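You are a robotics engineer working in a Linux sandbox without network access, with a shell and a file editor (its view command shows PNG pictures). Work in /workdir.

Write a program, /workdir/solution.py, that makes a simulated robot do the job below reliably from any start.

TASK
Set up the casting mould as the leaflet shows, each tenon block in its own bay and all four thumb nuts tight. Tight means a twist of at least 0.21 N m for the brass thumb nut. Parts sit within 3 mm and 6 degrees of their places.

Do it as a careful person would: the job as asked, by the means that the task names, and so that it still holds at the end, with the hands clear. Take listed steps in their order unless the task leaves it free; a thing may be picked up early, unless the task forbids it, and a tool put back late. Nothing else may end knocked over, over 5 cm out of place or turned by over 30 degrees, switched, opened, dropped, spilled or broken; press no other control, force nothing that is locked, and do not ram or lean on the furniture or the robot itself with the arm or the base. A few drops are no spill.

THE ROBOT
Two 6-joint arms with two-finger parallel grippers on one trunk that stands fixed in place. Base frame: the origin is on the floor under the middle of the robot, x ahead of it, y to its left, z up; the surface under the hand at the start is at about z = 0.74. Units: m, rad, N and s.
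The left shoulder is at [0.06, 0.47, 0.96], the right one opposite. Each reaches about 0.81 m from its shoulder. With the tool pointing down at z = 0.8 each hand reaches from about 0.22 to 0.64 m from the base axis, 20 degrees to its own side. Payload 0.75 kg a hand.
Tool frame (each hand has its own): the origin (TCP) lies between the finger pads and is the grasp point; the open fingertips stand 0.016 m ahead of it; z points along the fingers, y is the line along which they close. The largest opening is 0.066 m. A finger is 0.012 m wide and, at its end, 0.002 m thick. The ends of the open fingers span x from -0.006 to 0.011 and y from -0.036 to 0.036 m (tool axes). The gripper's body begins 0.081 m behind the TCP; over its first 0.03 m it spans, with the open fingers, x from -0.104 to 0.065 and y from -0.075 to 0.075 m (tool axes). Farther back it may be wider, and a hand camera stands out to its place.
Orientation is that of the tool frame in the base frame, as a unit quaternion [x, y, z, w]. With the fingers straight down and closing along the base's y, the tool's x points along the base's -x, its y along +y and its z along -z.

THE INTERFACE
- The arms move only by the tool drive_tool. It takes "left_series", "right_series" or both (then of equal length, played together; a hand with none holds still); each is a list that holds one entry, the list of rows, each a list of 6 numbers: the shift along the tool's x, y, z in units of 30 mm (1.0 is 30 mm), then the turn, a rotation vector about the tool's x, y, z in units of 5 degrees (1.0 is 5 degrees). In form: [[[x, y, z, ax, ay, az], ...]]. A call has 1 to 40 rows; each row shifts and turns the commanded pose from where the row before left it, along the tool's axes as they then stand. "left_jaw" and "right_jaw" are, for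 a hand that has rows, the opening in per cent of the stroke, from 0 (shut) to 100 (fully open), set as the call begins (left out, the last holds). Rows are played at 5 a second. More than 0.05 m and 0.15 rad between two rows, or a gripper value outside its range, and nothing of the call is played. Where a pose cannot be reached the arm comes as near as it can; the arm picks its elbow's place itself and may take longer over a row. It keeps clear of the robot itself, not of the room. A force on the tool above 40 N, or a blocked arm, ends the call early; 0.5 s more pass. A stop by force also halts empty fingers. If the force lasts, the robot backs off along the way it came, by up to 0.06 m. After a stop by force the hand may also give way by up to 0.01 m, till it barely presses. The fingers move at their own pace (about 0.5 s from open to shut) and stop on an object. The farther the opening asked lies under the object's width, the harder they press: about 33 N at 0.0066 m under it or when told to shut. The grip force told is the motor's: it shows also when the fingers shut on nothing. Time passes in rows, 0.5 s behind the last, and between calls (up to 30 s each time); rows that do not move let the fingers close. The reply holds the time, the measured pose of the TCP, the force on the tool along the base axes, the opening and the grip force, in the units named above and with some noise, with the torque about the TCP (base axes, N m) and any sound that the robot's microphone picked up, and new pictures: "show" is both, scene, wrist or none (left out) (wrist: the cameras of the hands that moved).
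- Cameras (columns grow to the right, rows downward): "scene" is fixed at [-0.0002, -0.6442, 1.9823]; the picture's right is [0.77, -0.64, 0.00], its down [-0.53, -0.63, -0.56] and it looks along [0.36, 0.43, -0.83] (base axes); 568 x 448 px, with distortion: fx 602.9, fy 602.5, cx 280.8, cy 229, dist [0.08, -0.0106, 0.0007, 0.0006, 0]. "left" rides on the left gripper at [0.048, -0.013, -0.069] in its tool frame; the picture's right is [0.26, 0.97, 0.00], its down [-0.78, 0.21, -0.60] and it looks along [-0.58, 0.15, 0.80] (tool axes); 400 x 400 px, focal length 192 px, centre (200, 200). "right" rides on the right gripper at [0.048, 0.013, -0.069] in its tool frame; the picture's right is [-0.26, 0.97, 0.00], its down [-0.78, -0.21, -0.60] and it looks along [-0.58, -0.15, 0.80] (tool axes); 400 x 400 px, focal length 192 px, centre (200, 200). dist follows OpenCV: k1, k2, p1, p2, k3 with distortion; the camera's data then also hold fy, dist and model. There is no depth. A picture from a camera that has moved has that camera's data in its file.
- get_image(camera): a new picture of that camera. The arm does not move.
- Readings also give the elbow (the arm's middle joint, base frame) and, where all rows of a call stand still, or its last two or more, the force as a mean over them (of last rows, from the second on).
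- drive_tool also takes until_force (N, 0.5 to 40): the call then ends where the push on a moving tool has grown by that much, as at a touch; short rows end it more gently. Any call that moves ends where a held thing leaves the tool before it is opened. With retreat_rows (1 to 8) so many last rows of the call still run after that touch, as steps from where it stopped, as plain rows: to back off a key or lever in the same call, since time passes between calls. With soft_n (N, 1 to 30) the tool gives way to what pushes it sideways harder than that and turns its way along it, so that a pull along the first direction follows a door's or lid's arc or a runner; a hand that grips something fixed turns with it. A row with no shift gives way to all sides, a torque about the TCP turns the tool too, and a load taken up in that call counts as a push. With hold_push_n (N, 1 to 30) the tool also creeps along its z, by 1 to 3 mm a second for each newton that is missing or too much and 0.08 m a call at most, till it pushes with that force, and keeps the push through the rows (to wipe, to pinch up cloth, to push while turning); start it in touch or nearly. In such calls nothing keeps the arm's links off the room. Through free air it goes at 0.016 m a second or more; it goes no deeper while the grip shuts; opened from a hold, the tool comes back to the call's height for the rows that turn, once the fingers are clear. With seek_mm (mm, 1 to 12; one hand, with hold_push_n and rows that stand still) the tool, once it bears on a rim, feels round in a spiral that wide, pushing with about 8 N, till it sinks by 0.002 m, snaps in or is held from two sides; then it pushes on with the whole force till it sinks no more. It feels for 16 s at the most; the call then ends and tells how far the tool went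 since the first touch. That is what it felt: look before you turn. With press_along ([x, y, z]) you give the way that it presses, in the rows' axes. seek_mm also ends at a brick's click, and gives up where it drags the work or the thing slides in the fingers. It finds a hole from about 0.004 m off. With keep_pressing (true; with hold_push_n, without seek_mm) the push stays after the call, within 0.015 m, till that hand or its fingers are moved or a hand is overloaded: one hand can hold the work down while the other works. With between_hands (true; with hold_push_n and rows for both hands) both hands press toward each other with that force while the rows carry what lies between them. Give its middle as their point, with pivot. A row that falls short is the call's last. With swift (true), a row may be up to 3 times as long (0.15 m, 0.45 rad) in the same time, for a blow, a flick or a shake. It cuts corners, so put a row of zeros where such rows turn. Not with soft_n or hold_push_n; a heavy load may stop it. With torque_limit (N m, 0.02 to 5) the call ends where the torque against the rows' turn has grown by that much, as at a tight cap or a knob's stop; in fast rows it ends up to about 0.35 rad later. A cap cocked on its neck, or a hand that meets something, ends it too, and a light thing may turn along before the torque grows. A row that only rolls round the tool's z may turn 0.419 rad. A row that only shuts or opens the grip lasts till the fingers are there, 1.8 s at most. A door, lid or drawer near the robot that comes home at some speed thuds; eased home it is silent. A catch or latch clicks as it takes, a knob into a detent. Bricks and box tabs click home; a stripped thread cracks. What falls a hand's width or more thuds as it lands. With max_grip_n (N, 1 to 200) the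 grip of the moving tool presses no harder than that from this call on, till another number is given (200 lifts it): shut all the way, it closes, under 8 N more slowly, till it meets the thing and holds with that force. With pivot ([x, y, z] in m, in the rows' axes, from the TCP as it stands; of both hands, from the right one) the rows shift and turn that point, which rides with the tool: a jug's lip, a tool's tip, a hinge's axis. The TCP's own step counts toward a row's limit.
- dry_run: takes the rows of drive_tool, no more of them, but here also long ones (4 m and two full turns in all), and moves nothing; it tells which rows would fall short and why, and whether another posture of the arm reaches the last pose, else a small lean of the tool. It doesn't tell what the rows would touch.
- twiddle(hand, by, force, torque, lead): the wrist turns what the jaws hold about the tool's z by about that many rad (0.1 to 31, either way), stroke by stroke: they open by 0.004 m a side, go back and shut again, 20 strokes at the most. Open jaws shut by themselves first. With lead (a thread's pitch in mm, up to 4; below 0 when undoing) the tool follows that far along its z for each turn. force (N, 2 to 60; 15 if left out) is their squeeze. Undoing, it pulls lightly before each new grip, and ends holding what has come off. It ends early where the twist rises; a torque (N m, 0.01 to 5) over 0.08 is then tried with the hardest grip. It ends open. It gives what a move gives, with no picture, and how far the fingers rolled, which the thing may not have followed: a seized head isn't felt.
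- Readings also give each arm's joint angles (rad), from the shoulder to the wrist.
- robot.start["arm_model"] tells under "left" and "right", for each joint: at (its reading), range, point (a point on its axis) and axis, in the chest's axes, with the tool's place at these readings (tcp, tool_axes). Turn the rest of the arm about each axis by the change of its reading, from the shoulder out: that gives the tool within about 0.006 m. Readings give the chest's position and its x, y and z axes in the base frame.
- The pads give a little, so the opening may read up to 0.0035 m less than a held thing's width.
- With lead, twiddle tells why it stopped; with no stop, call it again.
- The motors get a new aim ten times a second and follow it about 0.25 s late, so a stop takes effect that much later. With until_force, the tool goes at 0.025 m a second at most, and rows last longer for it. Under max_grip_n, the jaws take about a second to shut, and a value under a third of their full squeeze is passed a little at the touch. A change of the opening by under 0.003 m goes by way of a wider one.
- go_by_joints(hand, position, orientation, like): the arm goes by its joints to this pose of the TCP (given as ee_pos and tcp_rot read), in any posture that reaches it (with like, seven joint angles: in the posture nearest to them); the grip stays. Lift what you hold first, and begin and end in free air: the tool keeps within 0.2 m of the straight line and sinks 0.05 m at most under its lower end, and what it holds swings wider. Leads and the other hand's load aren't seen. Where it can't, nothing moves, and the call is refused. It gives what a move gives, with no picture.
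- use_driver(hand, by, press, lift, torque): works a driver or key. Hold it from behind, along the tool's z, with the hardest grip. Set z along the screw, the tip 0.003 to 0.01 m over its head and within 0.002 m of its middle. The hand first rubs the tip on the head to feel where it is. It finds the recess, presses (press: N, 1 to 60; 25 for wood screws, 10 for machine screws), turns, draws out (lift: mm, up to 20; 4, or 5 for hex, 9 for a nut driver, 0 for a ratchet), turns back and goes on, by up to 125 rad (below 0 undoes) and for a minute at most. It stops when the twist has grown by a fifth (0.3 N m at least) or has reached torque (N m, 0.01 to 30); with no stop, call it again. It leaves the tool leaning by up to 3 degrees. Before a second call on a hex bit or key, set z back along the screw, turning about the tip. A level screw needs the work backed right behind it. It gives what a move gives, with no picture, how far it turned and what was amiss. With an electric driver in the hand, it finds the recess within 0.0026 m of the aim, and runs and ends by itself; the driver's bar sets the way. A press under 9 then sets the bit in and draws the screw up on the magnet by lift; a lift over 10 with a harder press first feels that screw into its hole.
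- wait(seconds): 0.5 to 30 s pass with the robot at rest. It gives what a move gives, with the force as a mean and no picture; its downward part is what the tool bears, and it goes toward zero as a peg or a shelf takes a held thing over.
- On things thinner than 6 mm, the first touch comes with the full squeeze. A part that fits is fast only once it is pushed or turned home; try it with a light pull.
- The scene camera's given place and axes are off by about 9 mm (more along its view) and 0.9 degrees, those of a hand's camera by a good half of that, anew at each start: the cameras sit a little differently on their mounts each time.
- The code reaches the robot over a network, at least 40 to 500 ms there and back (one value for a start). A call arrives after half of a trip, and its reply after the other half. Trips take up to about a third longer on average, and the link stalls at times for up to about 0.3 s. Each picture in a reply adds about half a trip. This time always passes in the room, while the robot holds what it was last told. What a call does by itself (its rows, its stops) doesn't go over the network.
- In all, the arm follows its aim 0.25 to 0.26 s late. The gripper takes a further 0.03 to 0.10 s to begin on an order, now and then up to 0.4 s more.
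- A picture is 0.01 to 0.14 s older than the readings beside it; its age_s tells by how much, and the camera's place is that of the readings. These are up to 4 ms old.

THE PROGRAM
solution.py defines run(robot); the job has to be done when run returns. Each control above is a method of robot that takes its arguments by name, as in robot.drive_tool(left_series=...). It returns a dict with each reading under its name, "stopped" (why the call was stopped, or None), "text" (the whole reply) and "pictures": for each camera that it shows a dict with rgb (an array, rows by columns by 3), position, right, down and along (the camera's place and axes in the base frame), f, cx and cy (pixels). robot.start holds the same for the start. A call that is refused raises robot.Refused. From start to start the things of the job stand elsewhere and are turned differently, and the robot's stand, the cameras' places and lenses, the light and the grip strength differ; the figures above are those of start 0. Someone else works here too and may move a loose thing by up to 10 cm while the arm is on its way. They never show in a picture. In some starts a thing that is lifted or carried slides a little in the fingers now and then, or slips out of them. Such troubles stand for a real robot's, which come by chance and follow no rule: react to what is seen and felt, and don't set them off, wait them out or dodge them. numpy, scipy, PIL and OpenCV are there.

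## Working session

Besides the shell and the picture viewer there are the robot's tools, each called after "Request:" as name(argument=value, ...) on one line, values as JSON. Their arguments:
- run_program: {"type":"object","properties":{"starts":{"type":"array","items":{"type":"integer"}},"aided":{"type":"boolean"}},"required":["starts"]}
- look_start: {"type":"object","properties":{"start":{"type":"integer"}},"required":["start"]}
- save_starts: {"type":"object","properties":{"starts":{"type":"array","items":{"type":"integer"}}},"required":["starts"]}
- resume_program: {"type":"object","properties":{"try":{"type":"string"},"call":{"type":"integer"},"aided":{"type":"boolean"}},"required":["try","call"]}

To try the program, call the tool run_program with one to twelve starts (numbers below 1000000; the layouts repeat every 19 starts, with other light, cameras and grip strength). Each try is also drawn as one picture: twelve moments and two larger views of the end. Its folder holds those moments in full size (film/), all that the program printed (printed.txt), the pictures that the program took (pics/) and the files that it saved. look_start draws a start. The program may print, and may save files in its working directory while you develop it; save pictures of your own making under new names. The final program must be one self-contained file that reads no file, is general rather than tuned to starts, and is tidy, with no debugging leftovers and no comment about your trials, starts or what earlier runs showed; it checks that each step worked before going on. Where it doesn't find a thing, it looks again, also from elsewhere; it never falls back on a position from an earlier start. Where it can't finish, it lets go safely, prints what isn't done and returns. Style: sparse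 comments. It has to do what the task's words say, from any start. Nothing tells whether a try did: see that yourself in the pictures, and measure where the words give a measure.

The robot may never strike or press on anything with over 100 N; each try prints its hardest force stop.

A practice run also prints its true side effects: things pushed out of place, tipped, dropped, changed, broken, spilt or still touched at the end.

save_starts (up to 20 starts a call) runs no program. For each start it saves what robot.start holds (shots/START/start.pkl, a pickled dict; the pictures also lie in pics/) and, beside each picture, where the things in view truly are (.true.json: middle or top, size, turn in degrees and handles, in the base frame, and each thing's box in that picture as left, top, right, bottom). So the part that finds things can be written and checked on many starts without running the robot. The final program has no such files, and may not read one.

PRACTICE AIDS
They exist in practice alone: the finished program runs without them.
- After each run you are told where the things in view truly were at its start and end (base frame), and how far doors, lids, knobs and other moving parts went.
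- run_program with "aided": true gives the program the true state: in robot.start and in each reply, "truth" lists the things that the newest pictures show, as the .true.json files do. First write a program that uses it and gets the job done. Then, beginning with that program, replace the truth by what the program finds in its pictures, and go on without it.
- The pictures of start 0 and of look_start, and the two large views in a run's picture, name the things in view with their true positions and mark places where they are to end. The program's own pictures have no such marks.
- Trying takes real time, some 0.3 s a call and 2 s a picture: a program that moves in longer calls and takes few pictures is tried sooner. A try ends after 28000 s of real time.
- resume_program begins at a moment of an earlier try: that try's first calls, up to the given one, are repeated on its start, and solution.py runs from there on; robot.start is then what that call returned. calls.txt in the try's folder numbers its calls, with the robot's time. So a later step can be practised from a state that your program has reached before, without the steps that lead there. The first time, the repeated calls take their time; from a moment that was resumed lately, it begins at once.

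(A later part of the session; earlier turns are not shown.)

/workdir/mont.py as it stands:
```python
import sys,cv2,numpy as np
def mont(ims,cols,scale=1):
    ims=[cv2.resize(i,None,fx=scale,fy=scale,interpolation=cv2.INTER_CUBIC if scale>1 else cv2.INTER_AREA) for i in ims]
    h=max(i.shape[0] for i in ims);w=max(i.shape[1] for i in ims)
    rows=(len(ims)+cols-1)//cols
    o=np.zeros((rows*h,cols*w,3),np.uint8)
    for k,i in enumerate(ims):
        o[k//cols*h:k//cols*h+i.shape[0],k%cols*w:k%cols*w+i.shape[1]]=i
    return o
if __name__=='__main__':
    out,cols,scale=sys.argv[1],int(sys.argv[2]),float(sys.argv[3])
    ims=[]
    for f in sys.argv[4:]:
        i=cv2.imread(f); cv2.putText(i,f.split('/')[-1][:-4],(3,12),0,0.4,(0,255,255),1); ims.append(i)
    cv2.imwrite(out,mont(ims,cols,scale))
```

```bash
cd /workdir && ls -la . src && cat mk.sh && cat lib0.py
```

```text
.:
total 96
drwxr-xr-x  8 agent agent 4096 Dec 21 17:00 .
drwxr-xr-x 22 root  root  4096 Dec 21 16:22 ..
-rw-r--r--  1 agent agent 2365 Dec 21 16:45 ba.py
-rw-r--r--  1 agent agent  807 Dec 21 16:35 dev.py
-rw-r--r--  1 agent agent  769 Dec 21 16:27 e1.py
-rw-r--r--  1 agent agent 1734 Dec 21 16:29 e2.py
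-rw-r--r--  1 agent agent 1851 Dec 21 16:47 e3.py
-rw-r--r--  1 agent agent  790 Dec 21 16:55 e4.py
-rw-r--r--  1 agent agent 1422 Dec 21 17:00 e5.py
-rw-r--r--  1 agent agent 2697 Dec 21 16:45 geo.py
-rw-r--r--  1 agent agent 1011 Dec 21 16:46 kin.py
-rw-r--r--  1 agent agent 2190 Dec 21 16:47 kin2.py
-rw-r--r--  1 agent agent 3988 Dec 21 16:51 lib0.py
-rwxr-xr-x  1 agent agent   44 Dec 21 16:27 mk.sh
-rw-r--r--  1 agent agent  711 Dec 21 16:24 mont.py
drwxr-xr-x  2 agent agent 4096 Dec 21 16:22 pics
drwxr-xr-x 13 agent agent 4096 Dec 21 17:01 runs
drwxr-xr-x 21 agent agent 4096 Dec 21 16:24 shots
-rw-r--r--  1 agent agent 5410 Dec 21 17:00 solution.py
drwxr-xr-x  2 agent agent 4096 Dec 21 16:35 src
drwxr-xr-x  3 agent agent 4096 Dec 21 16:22 start0
drwxr-xr-x  2 agent agent 4096 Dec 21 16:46 tmp

src:
total 32
drwxr-xr-x 2 agent agent  4096 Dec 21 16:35 .
drwxr-xr-x 8 agent agent  4096 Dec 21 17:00 ..
-rw-r--r-- 1 agent agent  1899 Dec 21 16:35 a_base.py
-rw-r--r-- 1 agent agent  5083 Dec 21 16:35 b_shapes.py
-rw-r--r-- 1 agent agent 12064 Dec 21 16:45 c_vision.py
#!/bin/bash
cat "$@" > /workdir/solution.py
import numpy as np, cv2, pickle
from scipy.spatial.transform import Rotation as Rot
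np.set_printoptions(suppress=True,linewidth=200)
DOWN=np.diag([-1.,1,-1])
def Rz(a): return Rot.from_euler('z',a,degrees=True).as_matrix()
def Ry(a): return Rot.from_euler('y',a,degrees=True).as_matrix()
def Rx(a): return Rot.from_euler('x',a,degrees=True).as_matrix()
def ori(head,tilt,roll=0): return Rz(head)@Ry(-tilt)@DOWN@Rz(roll)
SH={'left':np.array([.06,.47,.96]),'right':np.array([.06,-.47,.96])}
def reach(n,p,R): return np.linalg.norm(np.array(p)-0.2*R[:,2]-SH[n])
def ray(c,uv):
    uv=np.array(uv,float).reshape(-1,1,2)
    K=np.array([[c['f'],0,c['cx']],[0,c.get('fy',c['f']),c['cy']],[0,0,1]])
    n=cv2.undistortPoints(uv,K,np.array(c.get('dist',np.zeros(5)),float)).reshape(-1,2)
    return n[:,:1]*np.array(c['right'])+n[:,1:]*np.array(c['down'])+np.array(c['along'])
def onz(c,uv,z):
    d=ray(c,uv);o=np.array(c['position']);return o+d*((z-o[2])/d[:,2:])
class Arm:
    def __init__(s,robot,name):
        s.r=robot;s.n=name;s.upd(robot.start);s.cp=s.p.copy();s.cR=s.R.copy()
    def upd(s,o):
        s.o=o;s.p=np.array(o[s.n+'_ee_pos']);s.R=Rot.from_quat(o[s.n+'_tcp_rot']).as_matrix()
    def rows(s,p,R,step=0.03,astep=0.12):
        p=np.array(p,float)
        rv=Rot.from_matrix(s.cR.T@R).as_rotvec();d=p-s.cp
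        n=int(max(1,np.ceil(np.linalg.norm(d)/step),np.ceil(np.linalg.norm(rv)/astep)))
        out=[];Rc=s.cR
        for i in range(n):
            out.append(list(map(float,np.r_[Rc.T@d/n/0.03,np.degrees(rv/n)/5])))
            Rc=Rc@Rot.from_rotvec(rv/n).as_matrix()
        return out
    def move(s,p,R,jaw=None,step=0.03,**kw):
        rows=s.rows(p,R,step)
        if jaw is not None: kw[s.n+'_jaw']=jaw
        o=s.r.drive_tool(**{s.n+'_series':[rows]},**kw)
        s.cp=np.array(p,float);s.cR=R;s.upd(o)
        print(s.n[0],np.round(s.cp,3),'r%.3f'%reach(s.n,p,R),'e',np.round((s.p-s.cp)*1000,1),np.round(np.degrees(Rot.from_matrix(s.R@R.T).as_rotvec()),1),'F',o[s.n+'_wrist_force'],o['stopped'] or '',o['time'])
        return o

# ---- kinematics
TOOL=np.array([[0,0,1.],[0,1,0],[-1,0,0]]);LT=0.1997
SGN={'left':np.array([-1,1,1,-1,1,-1.]),'right':np.ones(6)}
QLO=np.array([-3.054,-1.815,.035,-3.054,-1.8326,-3.054]);QHI=np.array([3.054,1.2217,3.1067,3.054,2.199,3.054])
def rx(a): c,s=np.cos(a),np.sin(a);return np.array([[1,0,0],[0,c,-s],[0,s,c]])
def ry(a): c,s=np.cos(a),np.sin(a);return np.array([[c,0,s],[0,1,0],[-s,0,c]])
def rz(a): c,s=np.cos(a),np.sin(a);return np.array([[c,-s,0],[s,c,0],[0,0,1]])
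def joints(n,o): return np.array(o[n+'_joint angles'])[[0,1,3,4,5,6]]*SGN[n]
def fk(n,q):
    A=rz(q[0]);e=SH[n]+A@ry(q[1])@[.06,0,.3];B=A@ry(q[1]+q[2]-np.pi/2);w=e+.3*B[:,0]
    R=B@rx(q[3])@ry(q[4])@rx(q[5])@TOOL
    return w+LT*R[:,2],R
def ik(n,p,R):
    w=np.array(p)-LT*R[:,2]-SH[n];h=np.arctan2(w[1],w[0]);r=np.hypot(w[0],w[1]);d=np.hypot(r,w[2]);a=np.hypot(.06,.3)
    if d>a+.3-1e-4: return None
    q1=np.arctan2(r,w[2])-np.arccos((a*a+d*d-.09)/(2*a*d))-np.arctan2(.06,.3)
    q2=np.pi-np.arccos((a*a+.09-d*d)/(.6*a))+np.arctan2(.06,.3)
    W=(rz(h)@ry(q1+q2-np.pi/2)).T@R@TOOL.T
    q=np.array([h,q1,q2,np.arctan2(W[1,0],-W[2,0]),np.arccos(np.clip(W[0,0],-1,1)),np.arctan2(W[0,1],W[0,2])])
    return q if (q>QLO).all() and (q<QHI).all() else None
def jac(n,q):
    p,R=fk(n,q);J=np.zeros((6,6))
    for i in range(6):
        p2,R2=fk(n,q+np.eye(6)[i]*1e-6);J[:,i]=np.r_[p2-p,Rot.from_matrix(R2@R.T).as_rotvec()]/1e-6
    return J
def fine(n,o):
    q=joints(n,o);p,R=fk(n,q);J=jac(n,q);W=np.r_[[1/1e-4]*3,[1/7e-4]*3]
    e=np.r_[o[n+'_ee_pos']-p,(Rot.from_quat(o[n+'_tcp_rot'])*Rot.from_matrix(R).inv()).as_rotvec()]
    return q+np.linalg.lstsq(np.vstack([J*W[:,None],np.eye(6)/8e-4]),np.r_[e*W,np.zeros(6)],rcond=None)[0]
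def jrows(a,qs):
    rows=[]
    for q in qs:
        p,R=fk(a.n,q);rows.append([float(v) for v in np.r_[a.cR.T@(p-a.cp)/.03,np.degrees(Rot.from_matrix(a.cR.T@R).as_rotvec())/5]]);a.cp,a.cR=p,R
    return rows
```

```bash
cd /workdir && cat src/a_base.py src/b_shapes.py src/c_vision.py && cat dev.py geo.py
```

```text
"""Set up the casting mould: tenon blocks, end walls, bay walls, clamp bars, washers and thumb nuts."""
import itertools

import cv2
import numpy as np
from scipy.spatial import ConvexHull
from scipy.spatial.transform import Rotation

MM = 1e-3
DEG = np.pi / 180
UP = np.array([0.0, 0.0, 1.0])
norm = np.linalg.norm


# ---------------------------------------------------------------- poses

def rot_x(a):
    c, s = np.cos(a), np.sin(a)
    return np.array([[1, 0, 0], [0, c, -s], [0, s, c]])


def rot_y(a):
    c, s = np.cos(a), np.sin(a)
    return np.array([[c, 0, s], [0, 1, 0], [-s, 0, c]])


def rot_z(a):
    c, s = np.cos(a), np.sin(a)
    return np.array([[c, -s, 0], [s, c, 0], [0, 0, 1]])


def rot(vector):
    return cv2.Rodrigues(np.array(vector, float))[0]


def rotvec(R):
    return Rotation.from_matrix(R).as_rotvec()


def pose(p=(0, 0, 0), R=None):
    T = np.eye(4)
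    T[:3, 3] = p
    if R is not None:
        T[:3, :3] = R
    return T


def inv(T):
    return pose(-T[:3, :3].T @ T[:3, 3], T[:3, :3].T)


def apply(T, points):
    return np.asarray(points) @ T[:3, :3].T + T[:3, 3]


def nudged(T, d):
    """T shifted by d[:3] and turned about its own origin by d[3:], both along the outer axes."""
    return pose(T[:3, 3] + d[:3], rot(d[3:]) @ T[:3, :3])


def shifted(T, d):
    return pose(T[:3, 3] + d, T[:3, :3])


def gap(A, B):
    """The nudge that takes A to B."""
    return np.r_[B[:3, 3] - A[:3, 3], rotvec(B[:3, :3] @ A[:3, :3].T)]


def unit(v):
    return v / np.maximum(norm(v, axis=-1, keepdims=True), 1e-12)


def yaw_of(T):
    return np.arctan2(T[1, 0], T[0, 0])


def wrap(a, period=2 * np.pi):
    return (a + period / 2) % period - period / 2


def spread(shift, turn):
    """Covariance of a nudge from its standard deviations in mm and degrees."""
    return np.diag(np.r_[np.broadcast_to(shift, 3) * MM, np.broadcast_to(turn, 3) * DEG] ** 2)


# ---------------------------------------------------------------- solids

COLOURS = {
    'none': (100, 100, 100), 'table': (108, 80, 64), 'tray': (165, 135, 88), 'plate': (72, 74, 79),
    'white': (200, 198, 192), 'yellow': (200, 155, 35), 'alu': (148, 150, 152), 'red': (175, 62, 54),
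    'green': (72, 115, 68), 'blue': (62, 88, 160), 'brass': (160, 120, 42), 'black': (28, 28, 28),
    'shank': (55, 50, 46), 'steel': (140, 135, 130), 'paper': (190, 186, 178)}
MATERIAL = {name: k for k, name in enumerate(COLOURS)}
LOG_COLOUR = np.log(np.array(list(COLOURS.values()), float) + 12)
CORNERS = np.array(list(itertools.product((-1, 1), repeat=3)))
BOX_EDGES = [(i, j) for i in range(8) for j in range(i) if (CORNERS[i] != CORNERS[j]).sum() == 1]


class Shape:
    """Boxes, upright cylinders and convex hulls in one frame, with the lines that show in a picture."""

    def __init__(self):
        self.boxes, self.cylinders, self.hulls = [], [], []
        self.lines, self.rings = [], []

    def box(self, centre, size, material, weight=1.0, R=np.eye(3)):
        centre, half = np.array(centre) * MM, np.array(size) * MM / 2
        self.boxes.append((centre, R, half, MATERIAL[material]))
        corners = centre + (CORNERS * half) @ R.T
        if weight:
            self.lines += [(corners[i], corners[j], weight, 0) for i, j in BOX_EDGES]
        return self

    def span(self, x, y, z, material, weight=1.0):
        ends = np.array([x, y, z], float)
        return self.box(ends.mean(1), np.abs(ends[:, 1] - ends[:, 0]), material, weight)

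    def cylinder(self, xy, z, diameter, material, weight=1.0, rims=(1, 1)):
        centre = np.array([*xy, (z[0] + z[1]) / 2]) * MM
        self.cylinders.append((centre, diameter * MM / 2, (z[1] - z[0]) * MM / 2, MATERIAL[material], weight))
        for level, share in zip(z, rims):
            if weight * share:
                self.rings.append((np.array([*xy, level]) * MM, diameter * MM / 2, weight * share, 0))
        return self

    def hole(self, xy, levels, diameter, weight=1.0):
        self.rings += [(np.array([*xy, z]) * MM, diameter * MM / 2, weight, 1) for z in levels]
        return self

    def recess(self, xy, z, size, weight=1.0):
        corners = [np.array([xy[0] + a * size[0] / 2, xy[1] + b * size[1] / 2, z]) * MM
                   for a, b in ((-1, -1), (1, -1), (1, 1), (-1, 1))]
        self.lines += [(corners[k - 1], corners[k], weight, 1) for k in range(4)]
        return self

    def hull(self, points, material):
        points = np.array(points) * MM
        self.hulls.append((np.unique(ConvexHull(points).equations.round(9), axis=0), MATERIAL[material]))
        return self


class Body:
    def __init__(self, kind, shape, T):
        self.kind, self.shape, self.T = kind, shape, T


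def cast(bodies, origin, rays):
    """First hit of each ray: its parameter, the material, the surface normal and the body's index."""
    count = len(rays)
    depth, material = np.full(count, np.inf), np.zeros(count, int)
    normal, owner = np.zeros((count, 3)), np.full(count, -1)

    def keep(near, far, normals, index, stuff, R):
        hit = np.flatnonzero((near <= far) & (near > 1e-4) & (near < depth))
        if len(hit):
            depth[hit], material[hit], owner[hit] = near[hit], stuff, index
            normal[hit] = normals(hit) @ R.T

    with np.errstate(all='ignore'):
        for index, body in enumerate(bodies):
            R = body.T[:3, :3]
            o, d = (origin - body.T[:3, 3]) @ R, R.T @ rays.T
            for centre, axes, half, stuff in body.shape.boxes:
                rate = 1 / (axes.T @ d)
                middle, width = ((centre - o) @ axes)[:, None] * rate, half[:, None] * np.abs(rate)
                enter = middle - width
                keep(enter.max(0), (middle + width).min(0),
                     lambda h: -np.sign(rate[:, h].T) * np.eye(3)[enter[:, h].argmax(0)], index, stuff, R @ axes)
            for centre, radius, half, stuff, _ in body.shape.cylinders:
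                e = o - centre
                a, b = d[0] ** 2 + d[1] ** 2, e[0] * d[0] + e[1] * d[1]
                root = np.sqrt(b * b - a * (e[0] ** 2 + e[1] ** 2 - radius ** 2))
                side, cap = (-b - root) / a, -e[2] / d[2] - half / np.abs(d[2])
                far = np.minimum((-b + root) / a, -e[2] / d[2] + half / np.abs(d[2]))
                keep(np.maximum(side, cap), far,
                     lambda h: np.where((side[h] > cap[h])[:, None],
                                        (e + d[:, h].T * side[h, None]) * [1, 1, 0] / radius,
                                        -np.sign(d[2, h])[:, None] * UP), index, stuff, R)
            for planes, stuff in body.shape.hulls:
                rate = planes[:, :3] @ d
                t = -(planes[:, :3] @ o + planes[:, 3])[:, None] / rate
                enter = np.where(rate < 0, t, -np.inf)
                keep(enter.max(0), np.where(rate > 0, t, np.inf).min(0),
                     lambda h: planes[enter[:, h].argmax(0), :3], index, stuff, R)
    return depth, material, normal, owner


# ---------------------------------------------------------------- fitting models to pictures

class View:
    """A picture and the camera's pose T (x right, y down, z along)."""

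    def __init__(self, picture):
        self.rgb = picture['rgb'].astype(np.float32)
        self.smooth = cv2.GaussianBlur(self.rgb, (0, 0), 0.6)
        self.focus = np.array([picture['f'], picture.get('fy', picture['f'])])
        self.centre = np.array([picture['cx'], picture['cy']]) - 0.5
        self.dist = np.array(picture.get('dist', np.zeros(5)), float)
        axes = np.column_stack([picture['right'], picture['down'], picture['along']])
        self.T = pose(picture['position'], Rotation.from_matrix(axes).as_matrix())
        self.size = np.array(self.rgb.shape[1::-1])

    def project(self, points):
        local = (np.asarray(points) - self.T[:3, 3]) @ self.T[:3, :3]
        xy = local[..., :2] / np.maximum(local[..., 2:], 1e-4)
        if self.dist.any():
            k1, k2, p1, p2, k3 = self.dist
            xy = xy.clip(-1.2, 1.2)
            x, y = xy[..., 0], xy[..., 1]
            r = x * x + y * y
            scale = 1 + r * (k1 + r * (k2 + r * k3))
            xy = np.stack([x * scale + 2 * p1 * x * y + p2 * (r + 2 * x * x),
                           y * scale + p1 * (r + 2 * y * y) + 2 * p2 * x * y], -1)
        return xy * self.focus + self.centre

    def rays(self, pixels):
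        xy = (np.reshape(pixels, (-1, 2)) - self.centre) / self.focus
        if self.dist.any():
            xy = cv2.undistortPoints(xy[:, None], np.eye(3), self.dist)[:, 0]
        return np.column_stack([xy, np.ones(len(xy))]) @ self.T[:3, :3].T

    def on_level(self, pixels, z):
        rays = self.rays(pixels)
        return self.T[:3, 3] + rays * (z - self.T[2, 3]) / rays[:, 2:]

    def inside(self, pixels, border=3):
        return ((pixels > border) & (pixels < self.size - 1 - border)).all(-1)

    def colours(self, pixels):
        flat = pixels.reshape(len(pixels), -1, 2).astype(np.float32)
        found = cv2.remap(self.smooth, flat[..., 0], flat[..., 1], cv2.INTER_LINEAR, borderMode=cv2.BORDER_REPLICATE)
        return found.reshape(*pixels.shape[:-1], 3)


def outline(body, view, pitch):
    """Points on a body's lines, about `pitch` pixels apart: rows of point, tangent, weight, is-a-recess."""
    shape = body.shape
    eye = apply(inv(body.T), view.T[:3, 3])
    lines, rows = list(shape.lines), [np.zeros((0, 8))]
    for centre, radius, half, _, weight in shape.cylinders:
        to_eye = (eye - centre)[:2]
        if weight and norm(to_eye) > radius:
            for side in (-1, 1):
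                a = np.arctan2(to_eye[1], to_eye[0]) + side * np.arccos(radius / norm(to_eye))
                point = centre + radius * np.array([np.cos(a), np.sin(a), 0])
                lines.append((point - half * UP, point + half * UP, weight, 0))
    if lines:
        a, b, weight, dark = (np.array(column) for column in zip(*lines))
        way = unit(b - a)
        first, last = ((a - eye) * way).sum(1), ((b - eye) * way).sum(1)
        foot = a - first[:, None] * way
        distance = np.maximum(norm(foot - eye, axis=1), 1e-6)
        first, last = np.arctan2(first, distance) + 1.5 / view.focus[0], np.arctan2(last, distance) - 1.5 / view.focus[0]
        count = np.ceil((last - first) * view.focus[0] / pitch - 0.3).clip(0).astype(int)
        k = np.repeat(np.arange(len(a)), count)
        share = (np.arange(len(k)) - (np.cumsum(count) - count)[k] + 0.5) / count[k]
        points = foot[k] + way[k] * (distance[k] * np.tan(first[k] + share * (last - first)[k]))[:, None]
        rows.append(np.column_stack([points, way[k], weight[k], dark[k]]))
    for centre, radius, weight, dark in shape.rings:
        count = int(np.clip(2 * np.pi * radius * view.focus[0] / norm(centre - eye) / pitch * 1.3, 8, 80))
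        a = np.arange(count) * 2 * np.pi / count
        c, s, one = np.cos(a), np.sin(a), np.ones(count)
        rows.append(np.column_stack([centre + radius * np.column_stack([c, s, 0 * c]), -s, c, 0 * c,
                                     weight * one, dark * one]))
    rows = np.vstack(rows)
    rows[:, :3], rows[:, 3:6] = apply(body.T, rows[:, :3]), rows[:, 3:6] @ body.T[:3, :3].T
    return rows


def contrast_space(log_step):
    """A step of log colour with hue weighted above brightness."""
    mean = log_step.mean(-1, keepdims=True)
    return 0.6 * mean + 2.0 * (log_step - mean)


class Edges:
    """Visible model edge points of some bodies, and the picture's edges found across each of them."""

    def __init__(self, view, bodies, scene, pitch=5.0):
        parts = [outline(body, view, pitch) for body in bodies]
        rows = np.vstack(parts)
        index = np.repeat(np.arange(len(parts)), [len(p) for p in parts])
        eye = view.T[:3, 3]
        pixel = view.project(rows[:, :3])
        along = view.project(rows[:, :3] + 1e-4 * rows[:, 3:6]) - pixel
        depth = (rows[:, :3] - eye) @ view.T[:3, 2]
        seen = view.inside(pixel) & (depth > 0.015) & (norm(along, axis=1) > 1.5e-5 * view.focus[0] / np.abs(depth))
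        source = np.flatnonzero(seen)
        rows, index, pixel, along, depth = rows[seen], index[seen], pixel[seen], unit(along[seen]), depth[seen]
        across = along @ [[0, 1], [-1, 0]]
        count = len(rows)
        offsets = np.array([-0.05, 0.05, -1.7, 1.7])[:, None, None]
        probes = view.rays(pixel + offsets * across) if count else np.zeros((0, 3))
        hit, stuff, normal, _ = cast(scene, eye, probes)
        hit, stuff, normal = hit.reshape(4, count), stuff.reshape(4, count), normal.reshape(4, count, 3)
        with np.errstate(invalid='ignore'):
            step = np.abs(hit[0] - hit[1]) > 2 * MM
        real = (stuff[0] != stuff[1]) | ((normal[0] * normal[1]).sum(1) < 0.8) | step | (rows[:, 7] > 0)
        seen = real & (hit[:2].min(0) > depth * 0.992 - 0.3 * MM)
        black = MATERIAL['black']
        own = (stuff[:2] == black).any(0) & (np.abs(hit[:2].min(0) - depth) < 2 * MM)
        seen &= own | ~(stuff[2:] == black).any(0)
        shade = LOG_COLOUR[stuff[2:]] + np.log(0.62 + 0.38 * normal[2:, :, 2:].clip(-0.5, 1))
        expect = contrast_space(shade[1] - shade[0])
        recess = rows[:, 7] > 0
        inward = view.project(rows[:, :3] + 1e-4 * np.cross(UP, rows[:, 3:6])) - pixel
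        expect[recess] = -0.12 * np.sign((inward * across).sum(1))[recess, None]
        expect[(stuff[2:] == 0).any(0)] = 0
        crowded = (stuff[:2] != stuff[2:]).any(0) | ((normal[:2] * normal[2:]).sum(2) < 0.5).any(0) & (stuff[:2] > 0).all(0)
        self.view, self.source = view, source[seen]
        self.point, self.index, self.pixel = rows[seen, :3], index[seen], pixel[seen]
        self.along, self.across, self.expect = along[seen], across[seen], expect[seen]
        self.weight = (rows[:, 6] * np.where(crowded, 0.35, 1.0))[seen]
        steps = np.eye(3)[:, None] * 1e-5
        self.slope = ((view.project(self.point + steps) - self.pixel) * self.across).sum(2).T / 1e-5

    def jacobian(self, centre):
        """Pixels that each point moves across its edge for a nudge about `centre`."""
        return np.hstack([self.slope, np.cross(self.point - centre, self.slope)])

    def search(self, reach, keep=6):
        s = np.arange(-reach - 2.5, reach + 2.6, 0.5)
        if not len(self.pixel):
            self.offset = self.score = np.zeros((0, keep))
            return self
        line = self.pixel[:, None] + s[:, None] * self.across[:, None]
        profile = sum(self.view.colours(line + t * self.along[:, None]) for t in (-1.2, 0, 1.2)) / 3
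        change = norm(profile[:, 2:] - profile[:, :-2], axis=2)
        before, here, after = change[:, 2:-4], change[:, 3:-3], change[:, 4:-2]
        step = contrast_space(np.log(profile[:, 8:] + 12) - np.log(profile[:, :-8] + 12))
        size, wanted = norm(step, axis=2), norm(self.expect, axis=1)[:, None]
        cosine = (unit(step) * unit(self.expect)[:, None]).sum(2)
        trust = (wanted / 0.35).clip(0, 1)
        match = trust * ((cosine + 0.3) / 1.3).clip(0, 1) ** 2 + (1 - trust) * (0.5 + 0.4 * cosine * (wanted > 0.05))
        strong = size ** 2 / (size ** 2 + (0.06 + 0.3 * wanted) ** 2)
        peak = (here >= before) & (here > after) & (here > 2.0) & self.view.inside(line[:, 4:-4], 1)
        score = peak * match * strong
        offset = s[4:-4] + 0.25 * (before - after) / np.minimum(before - 2 * here + after, -1e-6)
        best = np.argsort(-score, axis=1)[:, :keep]
        self.score = np.take_along_axis(score, best, 1)
        self.offset = np.where(self.score > 0, np.take_along_axis(offset, best, 1), 0)
        return self


def solve_edges(J, offset, score, weight, mean, cov, rng, starts=3):
    """The step that lays the model's edges on the picture's: step, information, mean support."""
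    root = np.linalg.cholesky(cov)
    K = J @ root
    centre = np.linalg.solve(root, mean)
    size = np.sqrt(np.average((K ** 2).sum(1), weights=weight))

    def support(x, sigma):
        return score * np.exp(-0.5 * ((offset - (K @ x)[:, None]) / sigma) ** 2)

    guesses, blur = [np.zeros(len(mean))], min(size, 1.6)
    if size > 2.0 and rng is not None:
        blur = max(1.5, size / 7)
        cells = np.arange(-48, 48.1, 0.75)
        table = (score[..., None] * np.exp(-0.5 * ((offset[..., None] - cells) / blur) ** 2)).max(1) * weight[:, None]
        some = np.arange(len(K))[::max(1, len(K) // 400)]
        swarm = centre + 1.2 * rng.standard_normal((2500, len(mean)))
        for jitter in (0.35, 0.15, 0):
            cell = ((swarm @ K[some].T + 48) / 0.75 + 0.5).astype(int).clip(0, len(cells) - 1)
            merit = table[some, cell].sum(1) / weight[some].sum() - 0.003 * ((swarm - centre) ** 2).sum(1)
            best = swarm[np.argsort(-merit)[:40]]
            swarm = np.vstack([best, np.repeat(best, 25, 0) + jitter * rng.standard_normal((1000, len(mean)))])
        for x in best:
            if len(guesses) <= starts and all(np.std(K @ (x - g)) > 1.5 for g in guesses):
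                guesses.append(x)
    results = []
    for x in guesses:
        for sigma in np.r_[np.geomspace(max(blur, 0.7), 0.55, 7), 0.55, 0.55]:
            share = support(x, sigma)
            share /= share.sum(1, keepdims=True) + 0.12
            w = weight * EDGE_WORTH / sigma ** 2
            info = (K.T * (w * share.sum(1))) @ K
            x = np.linalg.solve(info + np.eye(len(x)), K.T @ (w * (share * offset).sum(1)) + centre)
        fit = support(x, 0.8).max(1)
        results.append((np.average(fit, weights=weight) - 0.003 * ((x - centre) ** 2).sum(), x, info, fit))
    _, x, info, fit = max(results, key=lambda r: r[0])
    back = np.linalg.inv(root)
    return root @ x, back.T @ info @ back, fit


EDGE_WORTH = 0.25


def search_reach(J, cov):
    return float(np.clip(np.ceil(2.5 * np.sqrt(np.percentile(((J @ cov) * J).sum(1), 80))), 3, 45))


def locate_camera(view, landmarks, scene, cov, rng, riders=()):
    """Refine view.T against the landmarks. Riders move with the camera. Gives information and support."""
    start = view.T.copy()
    held = [inv(start) @ body.T for body in riders]
    info, fit, now = np.zeros((6, 6)), 0.0, cov
    for attempt in range(5):
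        edges = Edges(view, landmarks, scene)
        if len(edges.point) < 25:
            return np.zeros((6, 6)), 0.0
        J = -edges.jacobian(view.T[:3, 3])
        edges.search(search_reach(J, now))
        if attempt == 0:
            step, info, fit = solve_edges(J, edges.offset, edges.score, edges.weight, np.zeros(6), cov, rng)
        else:
            step, info, fit = solve_edges(J, edges.offset, edges.score, edges.weight, gap(view.T, start), cov, None)
        view.T = nudged(view.T, step)
        for body, grip in zip(riders, held):
            body.T = view.T @ grip
        moved = np.std(J @ step)
        now = cov * min(1.0, (1.2 + 0.2 * moved) ** 2 / np.mean(((J @ cov) * J).sum(1)))
        if moved < 0.35:
            break
    return info, float(np.average(fit, weights=edges.weight))

import glob,pickle,json,time,sys
for _f in sorted(glob.glob('/workdir/src/[a-z]_*.py')): exec(compile(open(_f).read(),_f,'exec'))
from mont import mont
np.set_printoptions(suppress=True,linewidth=200,precision=3)
def draw(view,bodies,scene,scale=2,gamma=.75,crop=None):
    im=(255*(view.rgb[:,:,::-1]/255)**gamma).astype(np.uint8)
    im=cv2.resize(im,None,fx=scale,fy=scale,interpolation=cv2.INTER_CUBIC)
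    e=Edges(view,bodies,scene,4).search(3)
    fit=(e.score*np.exp(-.5*(e.offset/.8)**2)).max(1) if len(e.pixel) else []
    for p,f in zip(e.pixel,fit):
        cv2.circle(im,tuple(np.round(((p+.5)*scale-.5)*8).astype(int)),8,(0,255,0) if f>.25 else (255,0,255),-1,cv2.LINE_AA,3)
    if crop is not None: x,y,w,h=crop;im=im[int(y*scale):int((y+h)*scale),int(x*scale):int((x+w)*scale)]
    return im
from dev import *
P0=dict(px=118,py=110,pz=18,sx=98,sy=40,sd=8,st=110,sj=88,cd=16,ch=3,kx=45,ky=50,kw=34,kl=47,gy=83,gw=18,gl=168,
 t0=-130,t1=168,ty0=-390,ty1=375,rw=8,rh=25,wy=247,ys=45,yw=12,yd=6,bh=98,bd=10,lx=200,ly0=-240,ly1=175,lz=-12,ltx=340,ltz=245)
# frame: origin on the tray's top (z=.752) under the plate's middle
def build(P):
    P=type('P',(),P);s=Shape()
    s.span((-P.px,P.px),(-P.py,P.py),(0,P.pz),'plate')
    for a in(-1,1):
        s.recess((0,a*P.gy),P.pz,(P.gl,P.gw))
        for b in(-1,1):
            xy=(a*P.sx,b*P.sy)
            s.cylinder(xy,(P.pz,P.pz+P.ch),P.cd,'steel',.4);s.cylinder(xy,(P.pz,P.sj),P.sd,'shank',1,(0,1));s.cylinder(xy,(P.sj,P.st),P.sd,'steel',1,(0,1))
    for k in(-1,0,1): s.recess((k*P.kx,P.ky),P.pz,(P.kw,P.kl))
    s.span((P.t0,P.t1),(P.ty0,P.ty1),(-12,0),'tray');s.span((P.t1-P.rw,P.t1),(P.ty0,P.ty1),(0,P.rh),'tray')
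    s.span((-400,500),(-700,700),(-40,-12),'table',0)
    d=np.array([P.ltx-P.lx,0,P.ltz-P.lz]);R=rot_y(np.arctan2(d[0],d[2]))
    s.box(np.array([P.lx,(P.ly0+P.ly1)/2,P.lz])+d/2+R[:,0],(2,P.ly1-P.ly0,norm(d)),'paper',1,R)
    for x in(-113,-68,-23,22): s.box((x+P.ox,P.wy,21),(10,161,42),'white')
    for x in(71+P.ox,118+P.ox):
        s.span((x-8+P.yd,x+8),(P.wy-83,P.wy+83),(0,46),'yellow')
        e=[-83]+[k*P.ys+a*P.yw/2 for k in(-1.5,-.5,.5,1.5) for a in(-1,1)]+[83]
        for k in range(5): s.span((x-8,x-8+P.yd),(P.wy+e[2*k],P.wy+e[2*k+1]),(0,46),'yellow')
    for y in(-404,-460):
        s.box((P.ox,P.wy+y,16),(220,24,12),'alu')
        for a in(-1,1): s.hole((a*P.bh+P.ox,P.wy+y),[22],P.bd)
    return s
def finger_body(n,T):
    s=Shape()
    for g in(-1,1): s.hull([(x,g*y,z) for x,y,z in[(-7,32,17),(9,32,17),(-7,36,17),(9,36,17),(-22,32,-60),(22,32,-60),(-22,66,-60),(22,66,-60)]],'black')
    return Body('f',s,T)
def load(run,C):
    log=pickle.load(open(f'runs/{run}/log.pkl','rb'));V=[]
    for o in log:
        n=o['n']
        if n=='scene':continue
        v=View(o['o']['pictures'][n]);v.n=n;v.o=o;v.run=run
        tool=pose(o['o'][n+'_ee_pos'],Rotation.from_quat(o['o'][n+'_tcp_rot']).as_matrix())
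        v.tool=inv(v.T)@tool;v.read=v.T.copy();v.C=np.array(C);v.T=shifted(v.T,-v.C);V.append(v)
    return V
if __name__=='__main__':
    V=load('005_start3',(.51,.03,.752));rng=np.random.default_rng(0)
    B=Body('s',build(P0),np.eye(4));ims=[]
    for k in(0,5,7,13,17,24,27,30):
        v=V[k];f=finger_body(v.n,v.T@v.tool);t=time.time();T0=v.T.copy()
        info,fit=locate_camera(v,[B],[B,f],spread(6,2.5),rng,[f]);d=gap(T0,v.T)
        print(k,round(fit,2),d[:3]*1e3,d[3:]/DEG,round(time.time()-t,2))
        ims.append(draw(v,[B],[B,f],1.25))
    cv2.imwrite('tmp/a.png',mont(ims,4))
```

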